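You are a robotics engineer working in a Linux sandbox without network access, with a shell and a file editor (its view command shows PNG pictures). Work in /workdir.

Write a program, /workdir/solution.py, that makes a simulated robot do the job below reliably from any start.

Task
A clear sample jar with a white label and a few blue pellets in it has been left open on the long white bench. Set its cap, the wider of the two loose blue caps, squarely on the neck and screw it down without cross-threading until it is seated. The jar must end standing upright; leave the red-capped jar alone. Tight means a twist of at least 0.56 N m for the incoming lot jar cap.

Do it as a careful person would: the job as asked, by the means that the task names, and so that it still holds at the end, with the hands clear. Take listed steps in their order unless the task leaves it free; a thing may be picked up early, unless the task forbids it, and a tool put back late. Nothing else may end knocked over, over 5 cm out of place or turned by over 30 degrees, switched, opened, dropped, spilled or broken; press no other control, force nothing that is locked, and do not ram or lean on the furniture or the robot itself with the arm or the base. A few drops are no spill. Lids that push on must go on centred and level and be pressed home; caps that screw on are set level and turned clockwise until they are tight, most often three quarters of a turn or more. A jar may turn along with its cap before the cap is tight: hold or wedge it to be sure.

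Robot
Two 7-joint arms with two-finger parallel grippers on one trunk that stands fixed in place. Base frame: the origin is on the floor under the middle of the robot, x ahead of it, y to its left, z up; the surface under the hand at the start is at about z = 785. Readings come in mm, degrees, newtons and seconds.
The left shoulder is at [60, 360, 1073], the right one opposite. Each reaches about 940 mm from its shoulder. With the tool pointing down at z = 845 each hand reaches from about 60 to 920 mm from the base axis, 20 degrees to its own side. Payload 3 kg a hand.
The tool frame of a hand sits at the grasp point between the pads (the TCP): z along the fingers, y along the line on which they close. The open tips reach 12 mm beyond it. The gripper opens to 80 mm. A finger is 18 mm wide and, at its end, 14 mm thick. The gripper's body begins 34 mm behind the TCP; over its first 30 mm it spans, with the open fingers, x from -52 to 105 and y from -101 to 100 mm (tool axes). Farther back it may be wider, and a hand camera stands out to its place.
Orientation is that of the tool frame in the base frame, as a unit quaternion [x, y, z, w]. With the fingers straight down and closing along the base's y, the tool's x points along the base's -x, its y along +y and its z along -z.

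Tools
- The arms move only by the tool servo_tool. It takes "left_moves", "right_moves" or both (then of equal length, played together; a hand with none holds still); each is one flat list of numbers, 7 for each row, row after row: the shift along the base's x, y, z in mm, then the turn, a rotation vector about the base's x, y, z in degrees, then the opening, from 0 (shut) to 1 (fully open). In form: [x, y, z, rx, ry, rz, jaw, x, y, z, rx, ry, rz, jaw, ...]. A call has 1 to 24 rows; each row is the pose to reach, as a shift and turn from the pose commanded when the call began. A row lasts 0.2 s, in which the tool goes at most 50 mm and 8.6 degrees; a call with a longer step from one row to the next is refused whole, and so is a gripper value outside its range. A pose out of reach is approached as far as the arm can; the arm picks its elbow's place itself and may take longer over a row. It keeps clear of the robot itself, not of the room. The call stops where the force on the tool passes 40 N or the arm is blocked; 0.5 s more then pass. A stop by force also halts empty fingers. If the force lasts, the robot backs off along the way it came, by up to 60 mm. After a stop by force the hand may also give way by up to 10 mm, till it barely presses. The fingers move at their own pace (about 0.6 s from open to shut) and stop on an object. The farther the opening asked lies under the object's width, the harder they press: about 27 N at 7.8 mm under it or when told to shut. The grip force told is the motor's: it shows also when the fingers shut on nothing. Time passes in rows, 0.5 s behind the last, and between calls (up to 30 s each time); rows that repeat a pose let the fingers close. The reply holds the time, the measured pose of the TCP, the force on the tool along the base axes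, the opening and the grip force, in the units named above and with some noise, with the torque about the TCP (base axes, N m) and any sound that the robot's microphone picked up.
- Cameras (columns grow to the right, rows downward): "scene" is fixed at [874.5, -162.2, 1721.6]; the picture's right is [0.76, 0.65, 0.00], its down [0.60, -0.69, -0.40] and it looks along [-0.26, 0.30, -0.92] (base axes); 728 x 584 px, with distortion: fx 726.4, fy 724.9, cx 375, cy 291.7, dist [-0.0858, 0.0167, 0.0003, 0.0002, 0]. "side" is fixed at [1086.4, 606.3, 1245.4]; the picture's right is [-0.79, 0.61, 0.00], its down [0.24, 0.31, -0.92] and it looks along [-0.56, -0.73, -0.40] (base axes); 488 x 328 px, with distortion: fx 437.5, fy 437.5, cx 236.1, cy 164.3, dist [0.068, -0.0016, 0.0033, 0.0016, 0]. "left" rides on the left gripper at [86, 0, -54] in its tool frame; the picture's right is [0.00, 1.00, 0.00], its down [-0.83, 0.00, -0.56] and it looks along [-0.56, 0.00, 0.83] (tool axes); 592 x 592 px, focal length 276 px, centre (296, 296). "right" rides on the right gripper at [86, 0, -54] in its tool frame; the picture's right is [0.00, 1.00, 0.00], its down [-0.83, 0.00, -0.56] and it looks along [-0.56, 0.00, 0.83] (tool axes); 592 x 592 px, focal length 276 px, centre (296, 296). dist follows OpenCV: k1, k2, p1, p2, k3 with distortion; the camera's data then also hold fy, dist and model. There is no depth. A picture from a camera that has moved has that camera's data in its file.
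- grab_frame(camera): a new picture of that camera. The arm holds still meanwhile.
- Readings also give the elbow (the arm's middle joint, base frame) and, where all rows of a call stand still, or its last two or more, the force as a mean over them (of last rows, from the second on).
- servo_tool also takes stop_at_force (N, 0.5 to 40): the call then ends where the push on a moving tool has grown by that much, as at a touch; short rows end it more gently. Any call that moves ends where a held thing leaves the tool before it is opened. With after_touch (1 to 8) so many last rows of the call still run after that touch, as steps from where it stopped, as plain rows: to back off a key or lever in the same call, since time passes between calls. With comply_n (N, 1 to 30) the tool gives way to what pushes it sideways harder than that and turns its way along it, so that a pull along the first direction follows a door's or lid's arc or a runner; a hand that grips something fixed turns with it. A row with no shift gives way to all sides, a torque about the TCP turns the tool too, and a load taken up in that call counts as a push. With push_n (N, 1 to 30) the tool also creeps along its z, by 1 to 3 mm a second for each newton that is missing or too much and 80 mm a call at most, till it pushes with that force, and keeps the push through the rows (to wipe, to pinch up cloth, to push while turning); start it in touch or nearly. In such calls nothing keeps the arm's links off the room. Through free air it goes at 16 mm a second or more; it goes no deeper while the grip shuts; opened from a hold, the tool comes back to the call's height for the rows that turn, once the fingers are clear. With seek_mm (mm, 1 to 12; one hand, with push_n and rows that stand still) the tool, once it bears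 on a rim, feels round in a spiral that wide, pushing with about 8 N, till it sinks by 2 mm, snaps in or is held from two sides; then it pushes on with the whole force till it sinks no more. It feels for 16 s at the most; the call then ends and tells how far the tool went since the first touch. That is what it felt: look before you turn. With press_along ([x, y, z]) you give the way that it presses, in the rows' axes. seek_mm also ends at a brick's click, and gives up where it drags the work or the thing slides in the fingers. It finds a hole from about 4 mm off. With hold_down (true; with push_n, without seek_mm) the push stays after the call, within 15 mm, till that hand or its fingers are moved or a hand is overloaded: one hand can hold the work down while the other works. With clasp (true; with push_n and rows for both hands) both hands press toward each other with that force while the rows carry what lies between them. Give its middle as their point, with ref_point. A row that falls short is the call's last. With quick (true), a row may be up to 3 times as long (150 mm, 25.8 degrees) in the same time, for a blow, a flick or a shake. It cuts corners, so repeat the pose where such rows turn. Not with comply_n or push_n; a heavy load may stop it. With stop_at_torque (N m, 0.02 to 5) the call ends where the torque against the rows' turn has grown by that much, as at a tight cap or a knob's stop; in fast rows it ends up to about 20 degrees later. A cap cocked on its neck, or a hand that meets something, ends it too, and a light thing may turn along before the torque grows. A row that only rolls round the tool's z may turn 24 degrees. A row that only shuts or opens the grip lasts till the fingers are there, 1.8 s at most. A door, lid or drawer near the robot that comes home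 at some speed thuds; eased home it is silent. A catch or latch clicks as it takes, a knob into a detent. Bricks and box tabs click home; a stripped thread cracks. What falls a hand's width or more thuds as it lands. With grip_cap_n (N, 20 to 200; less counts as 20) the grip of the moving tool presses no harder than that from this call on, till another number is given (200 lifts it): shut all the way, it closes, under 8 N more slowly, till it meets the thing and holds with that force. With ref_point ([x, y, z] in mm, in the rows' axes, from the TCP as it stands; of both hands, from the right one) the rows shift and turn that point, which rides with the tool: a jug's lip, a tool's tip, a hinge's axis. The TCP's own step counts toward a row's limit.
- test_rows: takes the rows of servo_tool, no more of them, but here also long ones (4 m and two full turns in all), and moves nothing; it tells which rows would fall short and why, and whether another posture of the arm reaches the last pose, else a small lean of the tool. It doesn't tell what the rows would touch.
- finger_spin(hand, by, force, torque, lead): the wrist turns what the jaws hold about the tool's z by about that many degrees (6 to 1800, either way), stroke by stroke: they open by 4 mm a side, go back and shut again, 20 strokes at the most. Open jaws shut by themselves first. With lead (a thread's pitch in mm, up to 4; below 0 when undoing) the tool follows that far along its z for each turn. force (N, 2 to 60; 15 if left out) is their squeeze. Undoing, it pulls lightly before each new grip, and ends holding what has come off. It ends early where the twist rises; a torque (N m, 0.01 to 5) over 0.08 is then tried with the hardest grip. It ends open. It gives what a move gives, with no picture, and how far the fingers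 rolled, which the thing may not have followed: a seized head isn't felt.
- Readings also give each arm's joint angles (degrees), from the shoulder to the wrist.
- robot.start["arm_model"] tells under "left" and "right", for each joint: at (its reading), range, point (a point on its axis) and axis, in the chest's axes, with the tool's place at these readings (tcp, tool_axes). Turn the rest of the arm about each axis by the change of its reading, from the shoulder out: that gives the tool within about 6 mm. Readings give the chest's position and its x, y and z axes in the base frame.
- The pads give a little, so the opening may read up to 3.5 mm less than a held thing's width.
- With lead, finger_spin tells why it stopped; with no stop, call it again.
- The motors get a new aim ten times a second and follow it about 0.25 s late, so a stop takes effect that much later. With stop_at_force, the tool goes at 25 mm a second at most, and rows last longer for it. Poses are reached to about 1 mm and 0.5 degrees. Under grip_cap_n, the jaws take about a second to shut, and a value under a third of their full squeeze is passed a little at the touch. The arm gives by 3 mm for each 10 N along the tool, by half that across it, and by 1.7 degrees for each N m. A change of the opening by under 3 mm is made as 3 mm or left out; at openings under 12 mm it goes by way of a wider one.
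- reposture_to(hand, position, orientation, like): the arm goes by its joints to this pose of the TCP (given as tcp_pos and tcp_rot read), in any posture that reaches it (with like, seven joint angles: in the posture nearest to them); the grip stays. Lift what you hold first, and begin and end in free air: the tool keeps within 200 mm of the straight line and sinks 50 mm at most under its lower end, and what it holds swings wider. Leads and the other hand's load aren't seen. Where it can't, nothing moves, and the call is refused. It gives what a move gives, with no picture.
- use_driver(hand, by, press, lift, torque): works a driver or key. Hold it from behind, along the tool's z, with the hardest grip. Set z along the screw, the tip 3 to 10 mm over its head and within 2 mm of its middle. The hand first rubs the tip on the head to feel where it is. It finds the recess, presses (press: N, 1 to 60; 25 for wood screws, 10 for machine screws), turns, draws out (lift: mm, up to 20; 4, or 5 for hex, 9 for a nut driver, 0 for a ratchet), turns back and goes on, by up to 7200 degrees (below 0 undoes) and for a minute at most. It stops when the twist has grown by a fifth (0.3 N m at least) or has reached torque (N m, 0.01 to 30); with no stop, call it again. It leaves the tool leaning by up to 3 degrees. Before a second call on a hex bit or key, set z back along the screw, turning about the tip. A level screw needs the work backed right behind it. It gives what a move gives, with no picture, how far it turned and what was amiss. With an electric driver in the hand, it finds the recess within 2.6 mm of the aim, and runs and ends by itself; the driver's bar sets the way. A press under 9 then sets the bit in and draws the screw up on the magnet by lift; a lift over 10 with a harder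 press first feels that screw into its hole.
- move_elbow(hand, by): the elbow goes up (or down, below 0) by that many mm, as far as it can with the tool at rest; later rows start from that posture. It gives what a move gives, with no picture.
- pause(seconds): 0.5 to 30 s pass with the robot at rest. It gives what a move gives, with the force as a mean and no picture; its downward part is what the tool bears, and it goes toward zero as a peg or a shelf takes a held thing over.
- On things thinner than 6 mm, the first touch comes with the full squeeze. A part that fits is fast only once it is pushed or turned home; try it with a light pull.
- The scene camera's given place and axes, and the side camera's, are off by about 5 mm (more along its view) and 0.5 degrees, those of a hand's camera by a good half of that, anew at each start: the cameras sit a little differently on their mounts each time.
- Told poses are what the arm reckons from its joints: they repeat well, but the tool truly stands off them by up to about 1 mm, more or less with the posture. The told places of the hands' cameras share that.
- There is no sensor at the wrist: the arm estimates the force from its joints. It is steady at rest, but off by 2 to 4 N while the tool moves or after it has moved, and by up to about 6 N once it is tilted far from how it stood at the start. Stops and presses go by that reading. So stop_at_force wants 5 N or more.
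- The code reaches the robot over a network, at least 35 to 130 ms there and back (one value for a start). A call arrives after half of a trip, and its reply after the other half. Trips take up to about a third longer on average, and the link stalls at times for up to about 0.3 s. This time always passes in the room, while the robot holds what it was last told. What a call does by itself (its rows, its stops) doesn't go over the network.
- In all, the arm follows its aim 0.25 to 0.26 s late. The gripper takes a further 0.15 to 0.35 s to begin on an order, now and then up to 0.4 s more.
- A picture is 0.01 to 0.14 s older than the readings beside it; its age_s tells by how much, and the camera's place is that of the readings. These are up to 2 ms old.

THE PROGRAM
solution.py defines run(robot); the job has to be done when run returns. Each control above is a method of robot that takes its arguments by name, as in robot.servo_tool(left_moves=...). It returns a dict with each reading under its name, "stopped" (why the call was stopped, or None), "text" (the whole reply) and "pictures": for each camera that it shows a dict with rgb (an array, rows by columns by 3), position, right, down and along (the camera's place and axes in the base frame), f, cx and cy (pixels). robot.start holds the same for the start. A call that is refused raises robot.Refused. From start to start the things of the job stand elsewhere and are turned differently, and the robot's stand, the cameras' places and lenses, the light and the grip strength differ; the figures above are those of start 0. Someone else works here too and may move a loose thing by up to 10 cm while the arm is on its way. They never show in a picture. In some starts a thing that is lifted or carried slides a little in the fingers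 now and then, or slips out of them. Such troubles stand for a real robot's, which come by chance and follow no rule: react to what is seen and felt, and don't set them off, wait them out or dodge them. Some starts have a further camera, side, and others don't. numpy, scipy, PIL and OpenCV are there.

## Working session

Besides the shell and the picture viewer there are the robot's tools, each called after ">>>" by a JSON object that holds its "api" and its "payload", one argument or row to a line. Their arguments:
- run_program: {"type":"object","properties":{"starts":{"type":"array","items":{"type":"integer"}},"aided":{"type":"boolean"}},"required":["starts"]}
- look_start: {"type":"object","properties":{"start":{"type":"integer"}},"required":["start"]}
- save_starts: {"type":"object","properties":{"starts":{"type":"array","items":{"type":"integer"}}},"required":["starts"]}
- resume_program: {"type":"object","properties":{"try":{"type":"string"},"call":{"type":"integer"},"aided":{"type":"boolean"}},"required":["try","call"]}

Start 0 reads:
t: 0.0
left_tcp_pos: [533.9, 204.5, 1117.8]
left_tcp_rot: [0.0, 1.0, 0.0, 0.0]
left_wrist_force: [0.0, 0.0, 0.0]
left_ft_torque: [0.0, 0.0, 0.0]
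left_finger_gap: 80.0
left_finger_force: 0.1
left_joint angles: [11.7, -10.3, 6.1, 123.2, 1.2, 67.1, 17.3]
left_elbow: [82.0, 346.0, 1399.1]
right_tcp_pos: [627.3, -221.1, 1075.2]
right_tcp_rot: [0.0, 1.0, 0.0, 0.0]
right_wrist_force: [0.0, 0.0, 0.0]
right_ft_torque: [0.0, 0.0, 0.0]
right_finger_gap: 80.0
right_finger_force: 0.1
right_joint angles: [9.3, 6.1, 4.6, 110.2, -0.6, 63.7, 14.2]
right_elbow: [173.1, -335.0, 1379.0]
chest position: [-0.1, -0.1, 1072.9]
chest axes: [[1.0, -0.0002, 0.0], [0.0002, 1.0, 0.0], [0.0, 0.0, 1.0]]
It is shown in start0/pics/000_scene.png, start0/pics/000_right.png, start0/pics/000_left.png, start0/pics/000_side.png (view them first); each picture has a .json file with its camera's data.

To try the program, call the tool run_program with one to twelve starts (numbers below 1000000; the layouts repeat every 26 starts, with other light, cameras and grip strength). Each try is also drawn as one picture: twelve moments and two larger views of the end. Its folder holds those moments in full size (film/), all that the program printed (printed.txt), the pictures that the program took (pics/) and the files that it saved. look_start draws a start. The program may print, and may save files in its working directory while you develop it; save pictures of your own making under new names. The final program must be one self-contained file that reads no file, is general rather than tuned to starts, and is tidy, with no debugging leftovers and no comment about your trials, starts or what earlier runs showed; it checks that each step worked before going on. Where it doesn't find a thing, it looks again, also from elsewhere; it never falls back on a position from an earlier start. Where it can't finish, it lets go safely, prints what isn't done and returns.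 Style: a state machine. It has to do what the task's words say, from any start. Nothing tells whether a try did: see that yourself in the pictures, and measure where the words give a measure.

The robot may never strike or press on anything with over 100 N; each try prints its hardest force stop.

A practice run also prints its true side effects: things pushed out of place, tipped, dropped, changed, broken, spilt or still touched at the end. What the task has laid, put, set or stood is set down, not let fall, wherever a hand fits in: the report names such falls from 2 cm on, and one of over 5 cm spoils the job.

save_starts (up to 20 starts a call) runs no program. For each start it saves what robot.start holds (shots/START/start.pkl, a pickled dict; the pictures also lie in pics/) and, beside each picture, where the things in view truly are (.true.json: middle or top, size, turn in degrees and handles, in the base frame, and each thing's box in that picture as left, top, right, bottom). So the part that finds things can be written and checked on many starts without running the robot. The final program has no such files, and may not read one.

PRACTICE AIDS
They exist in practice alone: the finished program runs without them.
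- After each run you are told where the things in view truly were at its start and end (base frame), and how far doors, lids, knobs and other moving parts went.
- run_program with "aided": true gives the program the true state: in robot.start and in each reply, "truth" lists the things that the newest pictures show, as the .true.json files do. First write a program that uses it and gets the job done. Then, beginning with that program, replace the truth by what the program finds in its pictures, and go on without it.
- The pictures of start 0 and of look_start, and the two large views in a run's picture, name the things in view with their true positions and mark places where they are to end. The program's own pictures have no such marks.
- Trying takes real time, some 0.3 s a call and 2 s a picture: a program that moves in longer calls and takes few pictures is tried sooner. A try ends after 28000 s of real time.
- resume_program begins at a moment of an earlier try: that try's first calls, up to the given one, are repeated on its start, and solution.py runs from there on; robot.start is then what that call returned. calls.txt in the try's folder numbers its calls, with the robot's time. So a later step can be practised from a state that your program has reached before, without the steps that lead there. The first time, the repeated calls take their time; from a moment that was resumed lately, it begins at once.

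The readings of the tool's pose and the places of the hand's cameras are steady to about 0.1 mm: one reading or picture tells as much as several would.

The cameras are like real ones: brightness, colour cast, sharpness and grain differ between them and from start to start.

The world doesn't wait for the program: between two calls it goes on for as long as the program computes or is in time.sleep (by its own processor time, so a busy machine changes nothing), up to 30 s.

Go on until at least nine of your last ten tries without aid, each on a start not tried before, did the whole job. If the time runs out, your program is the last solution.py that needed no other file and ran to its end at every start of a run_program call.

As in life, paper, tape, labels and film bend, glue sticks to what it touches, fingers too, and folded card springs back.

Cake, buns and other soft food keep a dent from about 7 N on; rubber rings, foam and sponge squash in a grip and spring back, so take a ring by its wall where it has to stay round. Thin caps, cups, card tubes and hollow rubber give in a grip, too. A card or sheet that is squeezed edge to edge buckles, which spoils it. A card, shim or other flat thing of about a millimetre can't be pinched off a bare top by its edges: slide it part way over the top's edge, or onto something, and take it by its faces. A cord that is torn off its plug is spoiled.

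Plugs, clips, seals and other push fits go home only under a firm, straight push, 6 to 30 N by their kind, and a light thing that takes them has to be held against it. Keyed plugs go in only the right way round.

```bash
cd /workdir; ls -laR . | head -50; cat start0/pics/*.json; python3 -c "import numpy, scipy, cv2, PIL; print(numpy.__version__, scipy.__version__, cv2.__version__)"; nproc; free -g
```

```text
.:
total 16
drwxr-xr-x  4 agent agent 4096 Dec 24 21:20 .
drwxr-xr-x 22 root  root  4096 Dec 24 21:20 ..
drwxr-xr-x  2 agent agent 4096 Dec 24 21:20 pics
drwxr-xr-x  3 agent agent 4096 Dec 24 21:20 start0

./pics:
total 8
drwxr-xr-x 2 agent agent 4096 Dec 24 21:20 .
drwxr-xr-x 4 agent agent 4096 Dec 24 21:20 ..

./start0:
total 12
drwxr-xr-x 3 agent agent 4096 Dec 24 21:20 .
drwxr-xr-x 4 agent agent 4096 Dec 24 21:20 ..
drwxr-xr-x 2 agent agent 4096 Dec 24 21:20 pics

./start0/pics:
total 1584
drwxr-xr-x 2 agent agent   4096 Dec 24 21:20 .
drwxr-xr-x 3 agent agent   4096 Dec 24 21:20 ..
-rw-r--r-- 1 agent agent    191 Jan  1  1970 000_left.json
-rw-r--r-- 1 agent agent 460552 Jan  1  1970 000_left.png
-rw-r--r-- 1 agent agent    195 Jan  1  1970 000_right.json
-rw-r--r-- 1 agent agent 422198 Jan  1  1970 000_right.png
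-rw-r--r-- 1 agent agent    274 Jan  1  1970 000_scene.json
-rw-r--r-- 1 agent agent 479295 Jan  1  1970 000_scene.png
-rw-r--r-- 1 agent agent    273 Jan  1  1970 000_side.json
-rw-r--r-- 1 agent agent 224293 Jan  1  1970 000_side.png
{"position": [447.7, 205.5, 1171.5], "right": [-0.0005, 1.0, -0.0], "down": [0.8278, 0.0004, 0.5611], "along": [0.5611, 0.0003, -0.8278], "f": 276.1, "cx": 296.0, "cy": 296.0, "age_s": 0.035}{"position": [541.6, -220.4, 1130.0], "right": [0.0003, 1.0, -0.0012], "down": [0.8277, 0.0004, 0.5612], "along": [0.5612, -0.0011, -0.8277], "f": 276.1, "cx": 296.0, "cy": 296.0, "age_s": 0.043}{"position": [874.5, -162.2, 1721.6], "right": [0.7562, 0.6543, 0.0], "down": [0.6006, -0.6941, -0.3969], "along": [-0.2597, 0.3001, -0.9179], "f": 726.4, "cx": 375.0, "cy": 291.7, "fy": 724.9, "dist": [-0.0858, 0.0167, 0.0003, 0.0002, 0], "model": "radial", "age_s": 0.089}{"position": [1086.4, 606.3, 1245.4], "right": [-0.7912, 0.6116, 0.0], "down": [0.243, 0.3143, -0.9177], "along": [-0.5613, -0.7261, -0.3973], "f": 437.5, "cx": 236.1, "cy": 164.3, "fy": 437.5, "dist": [0.068, -0.0016, 0.0033, 0.0016, 0], "model": "radial", "age_s": 0.057}2.3.5 1.16.1 4.12.0
2
               total        used        free      shared  buff/cache   available
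Mem:               3           0           3           0           0           3
Swap:              0           0           0
```

View /workdir/start0/pics/000_scene.png

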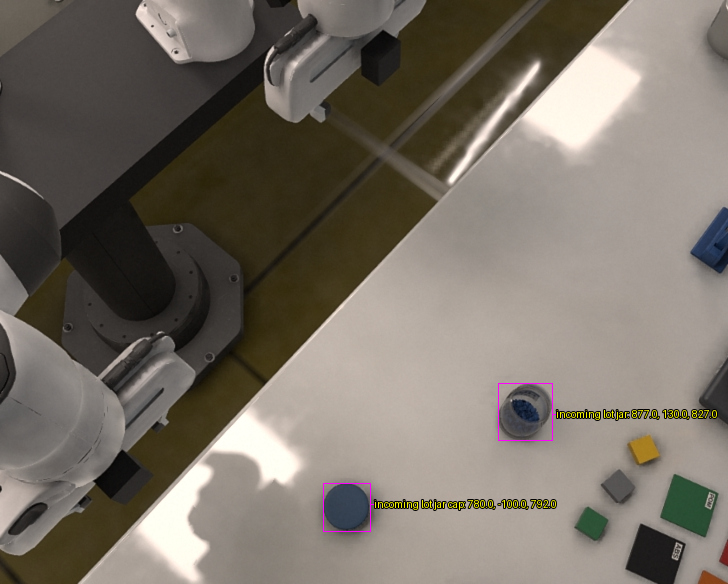

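View /workdir/start0/pics/000_right.png

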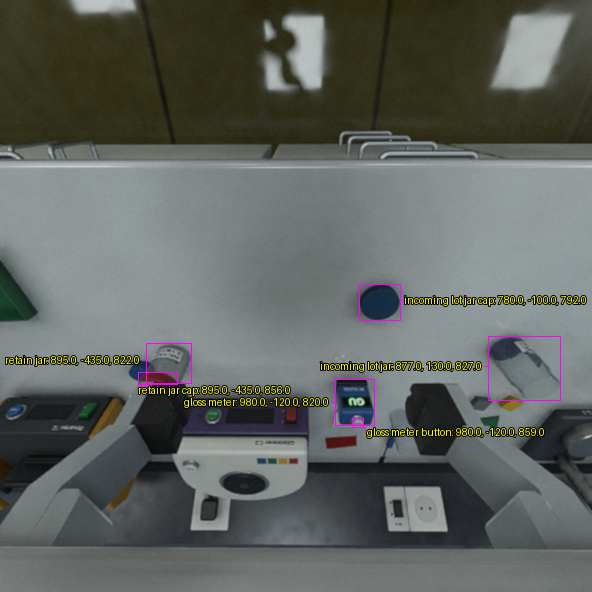

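View /workdir/start0/pics/000_left.png

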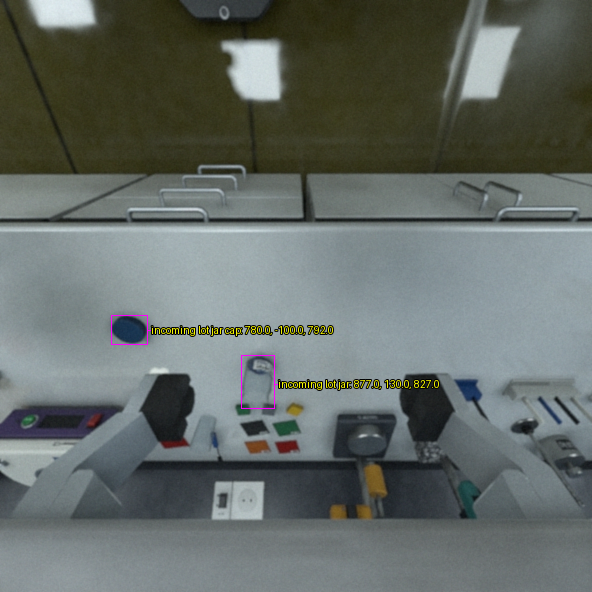

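View /workdir/start0/pics/000_side.png

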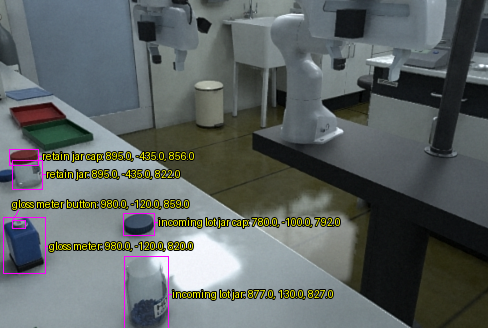

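>>> {"api": "save_starts", "payload": {
  "starts": [0,1,2,3,4,5,6,7,8,9,10,11,12,13,14,15,16,17,18,19]
}}

```text
shots/0: start.pkl, pics/000_scene.true.json, pics/000_right.true.json, pics/000_left.true.json, pics/000_side.true.json
shots/1: start.pkl, pics/000_scene.true.json, pics/000_right.true.json, pics/000_left.true.json, pics/000_side.true.json
shots/2: start.pkl, pics/000_scene.true.json, pics/000_right.true.json, pics/000_left.true.json, pics/000_side.true.json
shots/3: start.pkl, pics/000_scene.true.json, pics/000_right.true.json, pics/000_left.true.json, pics/000_side.true.json
shots/4: start.pkl, pics/000_scene.true.json, pics/000_right.true.json, pics/000_left.true.json, pics/000_side.true.json
shots/5: start.pkl, pics/000_scene.true.json, pics/000_right.true.json, pics/000_left.true.json, pics/000_side.true.json
shots/6: start.pkl, pics/000_scene.true.json, pics/000_right.true.json, pics/000_left.true.json, pics/000_side.true.json
shots/7: start.pkl, pics/000_scene.true.json, pics/000_right.true.json, pics/000_left.true.json, pics/000_side.true.json
shots/8: start.pkl, pics/000_scene.true.json, pics/000_right.true.json, pics/000_left.true.json, pics/000_side.true.json
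shots/9: start.pkl, pics/000_scene.true.json, pics/000_right.true.json, pics/000_left.true.json, pics/000_side.true.json
shots/10: start.pkl, pics/000_scene.true.json, pics/000_right.true.json, pics/000_left.true.json, pics/000_side.true.json
shots/11: start.pkl, pics/000_scene.true.json, pics/000_right.true.json, pics/000_left.true.json, pics/000_side.true.json
shots/12: start.pkl, pics/000_scene.true.json, pics/000_right.true.json, pics/000_left.true.json, pics/000_side.true.json
shots/13: start.pkl, pics/000_scene.true.json, pics/000_right.true.json, pics/000_left.true.json, pics/000_side.true.json
shots/14: start.pkl, pics/000_scene.true.json, pics/000_right.true.json, pics/000_left.true.json, pics/000_side.true.json
shots/15: start.pkl, pics/000_scene.true.json, pics/000_right.true.json, pics/000_left.true.json, pics/000_side.true.json
shots/16: start.pkl, pics/000_scene.true.json, pics/000_right.true.json, pics/000_left.true.json, pics/000_side.true.json
shots/17: start.pkl, pics/000_scene.true.json, pics/000_right.true.json, pics/000_left.true.json, pics/000_side.true.json
shots/18: start.pkl, pics/000_scene.true.json, pics/000_right.true.json, pics/000_left.true.json, pics/000_side.true.json
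shots/19: start.pkl, pics/000_scene.true.json, pics/000_right.true.json, pics/000_left.true.json, pics/000_side.true.json
```

```bash
cd /workdir; ls -R shots/0; for f in shots/0/pics/*.true.json; do echo $f; cat $f; echo; done; python3 -c "
import pickle
s=pickle.load(open('shots/0/start.pkl','rb'))
for k,v in s.items():
    if k=='pictures':
        for c,p in v.items(): print(c,{a:(b if a!='rgb' else b.shape) for a,b in p.items()})
    else: print(k,':',v)
"
```

```text
shots/0:
pics
start.pkl

shots/0/pics:
000_left.json
000_left.png
000_left.true.json
000_right.json
000_right.png
000_right.true.json
000_scene.json
000_scene.png
000_scene.true.json
000_side.json
000_side.png
000_side.true.json
shots/0/pics/000_left.true.json
{"time_s": 0.0, "things": [{"name": "incoming lot jar", "centre": [877.0, 130.0, 827.0], "size": [56.0, 56.0, 85.0], "yaw": -132.0, "tilt": 0, "foot_top_z": [785.0, 870.0], "box": [241, 355, 274, 408]}, {"name": "incoming lot jar cap", "centre": [780.0, -100.0, 792.0], "size": [56.0, 56.0, 15.0], "yaw": -90.0, "tilt": 0, "foot_top_z": [785.0, 800.0], "box": [111, 315, 147, 344]}, {"name": "retain jar cap", "centre": [895.0, -435.0, 856.0], "size": [56.0, 56.0, 15.0], "yaw": -90.0, "tilt": 0, "foot_top_z": [848.0, 863.0]}, {"name": "gloss meter button", "centre": [980.0, -120.0, 859.0], "handles": [[980.0, -120.0, 863.0]], "moves": "slides", "axis": [0.0, 0.0, -1.0], "now": -0.0, "shut_open": [0.0, 4.0]}, {"name": "retain jar", "centre": [895.0, -435.0, 822.0], "size": [56.0, 56.0, 75.0], "yaw": -90.0, "tilt": 0, "foot_top_z": [785.0, 860.0]}, {"name": "gloss meter", "centre": [980.0, -120.0, 820.0], "size": [58.0, 42.0, 70.0], "yaw": -90.0, "tilt": 0, "foot_top_z": [785.0, 855.0]}]}
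shots/0/pics/000_right.true.json
{"time_s": 0.0, "things": [{"name": "incoming lot jar", "centre": [877.0, 130.0, 827.0], "size": [56.0, 56.0, 85.0], "yaw": -132.0, "tilt": 0, "foot_top_z": [785.0, 870.0], "box": [488, 336, 560, 400]}, {"name": "incoming lot jar cap", "centre": [780.0, -100.0, 792.0], "size": [56.0, 56.0, 15.0], "yaw": -90.0, "tilt": 0, "foot_top_z": [785.0, 800.0], "box": [359, 284, 400, 320]}, {"name": "retain jar cap", "centre": [895.0, -435.0, 856.0], "size": [56.0, 56.0, 15.0], "yaw": -90.0, "tilt": 0, "foot_top_z": [848.0, 863.0], "box": [138, 372, 177, 384]}, {"name": "gloss meter button", "centre": [980.0, -120.0, 859.0], "handles": [[980.0, -120.0, 863.0]], "moves": "slides", "axis": [0.0, 0.0, -1.0], "now": -0.0, "shut_open": [0.0, 4.0], "box": [352, 418, 363, 427]}, {"name": "retain jar", "centre": [895.0, -435.0, 822.0], "size": [56.0, 56.0, 75.0], "yaw": -90.0, "tilt": 0, "foot_top_z": [785.0, 860.0], "box": [146, 343, 191, 383]}, {"name": "gloss meter", "centre": [980.0, -120.0, 820.0], "size": [58.0, 42.0, 70.0], "yaw": -90.0, "tilt": 0, "foot_top_z": [785.0, 855.0], "box": [335, 379, 374, 425]}]}
shots/0/pics/000_scene.true.json
{"time_s": 0.0, "things": [{"name": "incoming lot jar", "centre": [877.0, 130.0, 827.0], "size": [56.0, 56.0, 85.0], "yaw": -132.0, "tilt": 0, "foot_top_z": [785.0, 870.0], "box": [498, 383, 552, 440]}, {"name": "incoming lot jar cap", "centre": [780.0, -100.0, 792.0], "size": [56.0, 56.0, 15.0], "yaw": -90.0, "tilt": 0, "foot_top_z": [785.0, 800.0], "box": [323, 483, 370, 531]}, {"name": "retain jar cap", "centre": [895.0, -435.0, 856.0], "size": [56.0, 56.0, 15.0], "yaw": -90.0, "tilt": 0, "foot_top_z": [848.0, 863.0]}, {"name": "gloss meter button", "centre": [980.0, -120.0, 859.0], "handles": [[980.0, -120.0,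 863.0]], "moves": "slides", "axis": [0.0, 0.0, -1.0], "now": -0.0, "shut_open": [0.0, 4.0]}, {"name": "retain jar", "centre": [895.0, -435.0, 822.0], "size": [56.0, 56.0, 75.0], "yaw": -90.0, "tilt": 0, "foot_top_z": [785.0, 860.0]}, {"name": "gloss meter", "centre": [980.0, -120.0, 820.0], "size": [58.0, 42.0, 70.0], "yaw": -90.0, "tilt": 0, "foot_top_z": [785.0, 855.0]}]}
shots/0/pics/000_side.true.json
{"time_s": 0.0, "things": [{"name": "incoming lot jar", "centre": [877.0, 130.0, 827.0], "size": [56.0, 56.0, 85.0], "yaw": -132.0, "tilt": 0, "foot_top_z": [785.0, 870.0], "box": [124, 256, 168, 329]}, {"name": "incoming lot jar cap", "centre": [780.0, -100.0, 792.0], "size": [56.0, 56.0, 15.0], "yaw": -90.0, "tilt": 0, "foot_top_z": [785.0, 800.0], "box": [123, 213, 154, 235]}, {"name": "retain jar cap", "centre": [895.0, -435.0, 856.0], "size": [56.0, 56.0, 15.0], "yaw": -90.0, "tilt": 0, "foot_top_z": [848.0, 863.0], "box": [9, 149, 38, 165]}, {"name": "gloss meter button", "centre": [980.0, -120.0, 859.0], "handles": [[980.0, -120.0, 863.0]], "moves": "slides", "axis": [0.0, 0.0, -1.0], "now": -0.0, "shut_open": [0.0, 4.0], "box": [12, 220, 25, 228]}, {"name": "retain jar", "centre": [895.0, -435.0, 822.0], "size": [56.0, 56.0, 75.0], "yaw": -90.0, "tilt": 0, "foot_top_z": [785.0, 860.0], "box": [12, 160, 42, 189]}, {"name": "gloss meter", "centre": [980.0, -120.0, 820.0], "size": [58.0, 42.0, 70.0], "yaw": -90.0, "tilt": 0, "foot_top_z": [785.0, 855.0], "box": [3, 217, 45, 273]}]}
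stopped : None
text : t: 0.0
left_tcp_pos: [533.9, 204.5, 1117.8]
left_tcp_rot: [0.0, 1.0, 0.0, 0.0]
left_wrist_force: [0.0, 0.0, 0.0]
left_ft_torque: [0.0, 0.0, 0.0]
left_finger_gap: 80.0
left_finger_force: 0.1
left_joint angles: [11.7, -10.3, 6.1, 123.2, 1.2, 67.1, 17.3]
left_elbow: [82.0, 346.0, 1399.1]
right_tcp_pos: [627.3, -221.1, 1075.2]
right_tcp_rot: [0.0, 1.0, 0.0, 0.0]
right_wrist_force: [0.0, 0.0, 0.0]
right_ft_torque: [0.0, 0.0, 0.0]
right_finger_gap: 80.0
right_finger_force: 0.1
right_joint angles: [9.3, 6.1, 4.6, 110.2, -0.6, 63.7, 14.2]
right_elbow: [173.1, -335.0, 1379.0]
chest position: [-0.1, -0.1, 1072.9]
chest axes: [[1.0, -0.0002, 0.0], [0.0002, 1.0, 0.0], [0.0, 0.0, 1.0]]
t : 0.0
left_tcp_pos : [533.9, 204.5, 1117.8]
left_tcp_rot : [0.0, 1.0, 0.0, 0.0]
left_wrist_force : [0.0, 0.0, 0.0]
left_ft_torque : [0.0, 0.0, 0.0]
left_finger_gap : 80.0
left_finger_force : 0.1
left_joint angles : [11.7, -10.3, 6.1, 123.2, 1.2, 67.1, 17.3]
left_elbow : [82.0, 346.0, 1399.1]
right_tcp_pos : [627.3, -221.1, 1075.2]
right_tcp_rot : [0.0, 1.0, 0.0, 0.0]
right_wrist_force : [0.0, 0.0, 0.0]
right_ft_torque : [0.0, 0.0, 0.0]
right_finger_gap : 80.0
right_finger_force : 0.1
right_joint angles : [9.3, 6.1, 4.6, 110.2, -0.6, 63.7, 14.2]
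right_elbow : [173.1, -335.0, 1379.0]
chest position : [-0.1, -0.1, 1072.9]
chest axes : [[1.0, -0.0002, 0.0], [0.0002, 1.0, 0.0], [0.0, 0.0, 1.0]]
scene {'position': array([ 874.5, -162.2, 1721.6]), 'right': array([0.7562, 0.6543, 0.    ]), 'down': array([ 0.6006, -0.6941, -0.3969]), 'along': array([-0.2597,  0.3001, -0.9179]), 'f': 726.4, 'cx': 375.0, 'cy': 291.7, 'fy': 724.9, 'dist': array([-0.0858,  0.0167,  0.0003,  0.0002,  0.    ]), 'model': 'radial', 'age_s': 0.089, 'rgb': (584, 728, 3)}
right {'position': array([ 541.6, -220.4, 1130. ]), 'right': array([ 3.0e-04,  1.0e+00, -1.2e-03]), 'down': array([8.277e-01, 4.000e-04, 5.612e-01]), 'along': array([ 0.5612, -0.0011, -0.8277]), 'f': 276.1, 'cx': 296.0, 'cy': 296.0, 'age_s': 0.043, 'rgb': (592, 592, 3)}
left {'position': array([ 447.7,  205.5, 1171.5]), 'right': array([-5.e-04,  1.e+00, -0.e+00]), 'down': array([8.278e-01, 4.000e-04, 5.611e-01]), 'along': array([ 5.611e-01,  3.000e-04, -8.278e-01]), 'f': 276.1, 'cx': 296.0, 'cy': 296.0, 'age_s': 0.035, 'rgb': (592, 592, 3)}
side {'position': array([1086.4,  606.3, 1245.4]), 'right': array([-0.7912,  0.6116,  0.    ]), 'down': array([ 0.243 ,  0.3143, -0.9177]), 'along': array([-0.5613, -0.7261, -0.3973]), 'f': 437.5, 'cx': 236.1, 'cy': 164.3, 'fy': 437.5, 'dist': array([ 0.068 , -0.0016,  0.0033,  0.0016,  0.    ]), 'model': 'radial', 'age_s': 0.057, 'rgb': (328, 488, 3)}
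arm_model : {'left': {'at': [11.67, -10.29, 6.12, 123.18, 1.17, 67.1, 17.26], 'range': [[-164.0, 164.0], [-99.0, 99.0], [-164.0, 164.0], [6.0, 174.0], [-164.0, 164.0], [-33.0, 179.0], [-209.0, 119.0]], 'point': [[60.0, 360.0, 0.0], [60.0, 360.0, 0.0], [4.7, 371.4, 310.9], [82.0, 346.5, 325.6], [450.0, 230.6, 251.9], [450.0, 230.6, 251.9], [533.9, 204.6, 144.8]], 'axis': [[0.0, 0.0, -1.0], [0.2022, 0.9793, 0.0], [0.1749, -0.0361, -0.9839], [0.3037, 0.9526, 0.019], [-0.8796, 0.2727, 0.3898], [0.2962, 0.9551, 0.0002], [0.0007, -0.0004, 1.0]], 'slides': [False, False, False, False, False, False, False], 'tcp': [533.9, 204.7, 44.8], 'tool_axes': [[-1.0, -0.0006, 0.0007], [-0.0006, 1.0, 0.0004], [-0.0007, 0.0004, -1.0]]}, 'right': {'at': [9.35, 6.08, 4.6, 110.24, -0.58, 63.72, 14.17], 'range': [[-164.0, 164.0], [-99.0, 99.0], [-164.0, 164.0], [6.0, 174.0], [-164.0, 164.0], [-33.0, 179.0], [-209.0, 119.0]], 'point': [[60.0, -360.0, 0.0], [60.0, -360.0, 0.0], [93.0, -354.6, 314.2], [172.6, -334.8, 305.5], [542.0, -242.4, 209.4], [542.0, -242.4, 209.4], [627.4, -220.9, 102.3]], 'axis': [[0.0, 0.0, 1.0], [-0.1624, 0.9867, 0.0], [0.1044, 0.0172, 0.9944], [-0.2405, 0.9706, 0.0085], [0.8693, 0.2193, -0.443], [-0.2449, 0.9695, -0.0007], [-0.0001, -0.0007, -1.0]], 'slides': [False, False, False, False, False, False, False], 'tcp': [627.3, -221.0, 2.3], 'tool_axes': [[-1.0, -0.0001, 0.0001], [-0.0001, 1.0, -0.0007], [-0.0001, -0.0007, -1.0]]}}
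```

>>> {"api": "save_starts", "payload": {
  "starts": [20,21,22,23,24,25,26,27,28,29,30,31,32,33,34,35,36,37,38,39]
}}

```text
shots/20: start.pkl, pics/000_scene.true.json, pics/000_right.true.json, pics/000_left.true.json, pics/000_side.true.json
shots/21: start.pkl, pics/000_scene.true.json, pics/000_right.true.json, pics/000_left.true.json, pics/000_side.true.json
shots/22: start.pkl, pics/000_scene.true.json, pics/000_right.true.json, pics/000_left.true.json, pics/000_side.true.json
shots/23: start.pkl, pics/000_scene.true.json, pics/000_right.true.json, pics/000_left.true.json, pics/000_side.true.json
shots/24: start.pkl, pics/000_scene.true.json, pics/000_right.true.json, pics/000_left.true.json, pics/000_side.true.json
shots/25: start.pkl, pics/000_scene.true.json, pics/000_right.true.json, pics/000_left.true.json, pics/000_side.true.json
shots/26: start.pkl, pics/000_scene.true.json, pics/000_right.true.json, pics/000_left.true.json, pics/000_side.true.json
shots/27: start.pkl, pics/000_scene.true.json, pics/000_right.true.json, pics/000_left.true.json, pics/000_side.true.json
shots/28: start.pkl, pics/000_scene.true.json, pics/000_right.true.json, pics/000_left.true.json, pics/000_side.true.json
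shots/29: start.pkl, pics/000_scene.true.json, pics/000_right.true.json, pics/000_left.true.json, pics/000_side.true.json
shots/30: start.pkl, pics/000_scene.true.json, pics/000_right.true.json, pics/000_left.true.json, pics/000_side.true.json
shots/31: start.pkl, pics/000_scene.true.json, pics/000_right.true.json, pics/000_left.true.json, pics/000_side.true.json
shots/32: start.pkl, pics/000_scene.true.json, pics/000_right.true.json, pics/000_left.true.json, pics/000_side.true.json
shots/33: start.pkl, pics/000_scene.true.json, pics/000_right.true.json, pics/000_left.true.json, pics/000_side.true.json
shots/34: start.pkl, pics/000_scene.true.json, pics/000_right.true.json, pics/000_left.true.json, pics/000_side.true.json
shots/35: start.pkl, pics/000_scene.true.json, pics/000_right.true.json, pics/000_left.true.json, pics/000_side.true.json
shots/36: start.pkl, pics/000_scene.true.json, pics/000_right.true.json, pics/000_left.true.json, pics/000_side.true.json
shots/37: start.pkl, pics/000_scene.true.json, pics/000_right.true.json, pics/000_left.true.json, pics/000_side.true.json
shots/38: start.pkl, pics/000_scene.true.json, pics/000_right.true.json, pics/000_left.true.json, pics/000_side.true.json
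shots/39: start.pkl, pics/000_scene.true.json, pics/000_right.true.json, pics/000_left.true.json, pics/000_side.true.json
```

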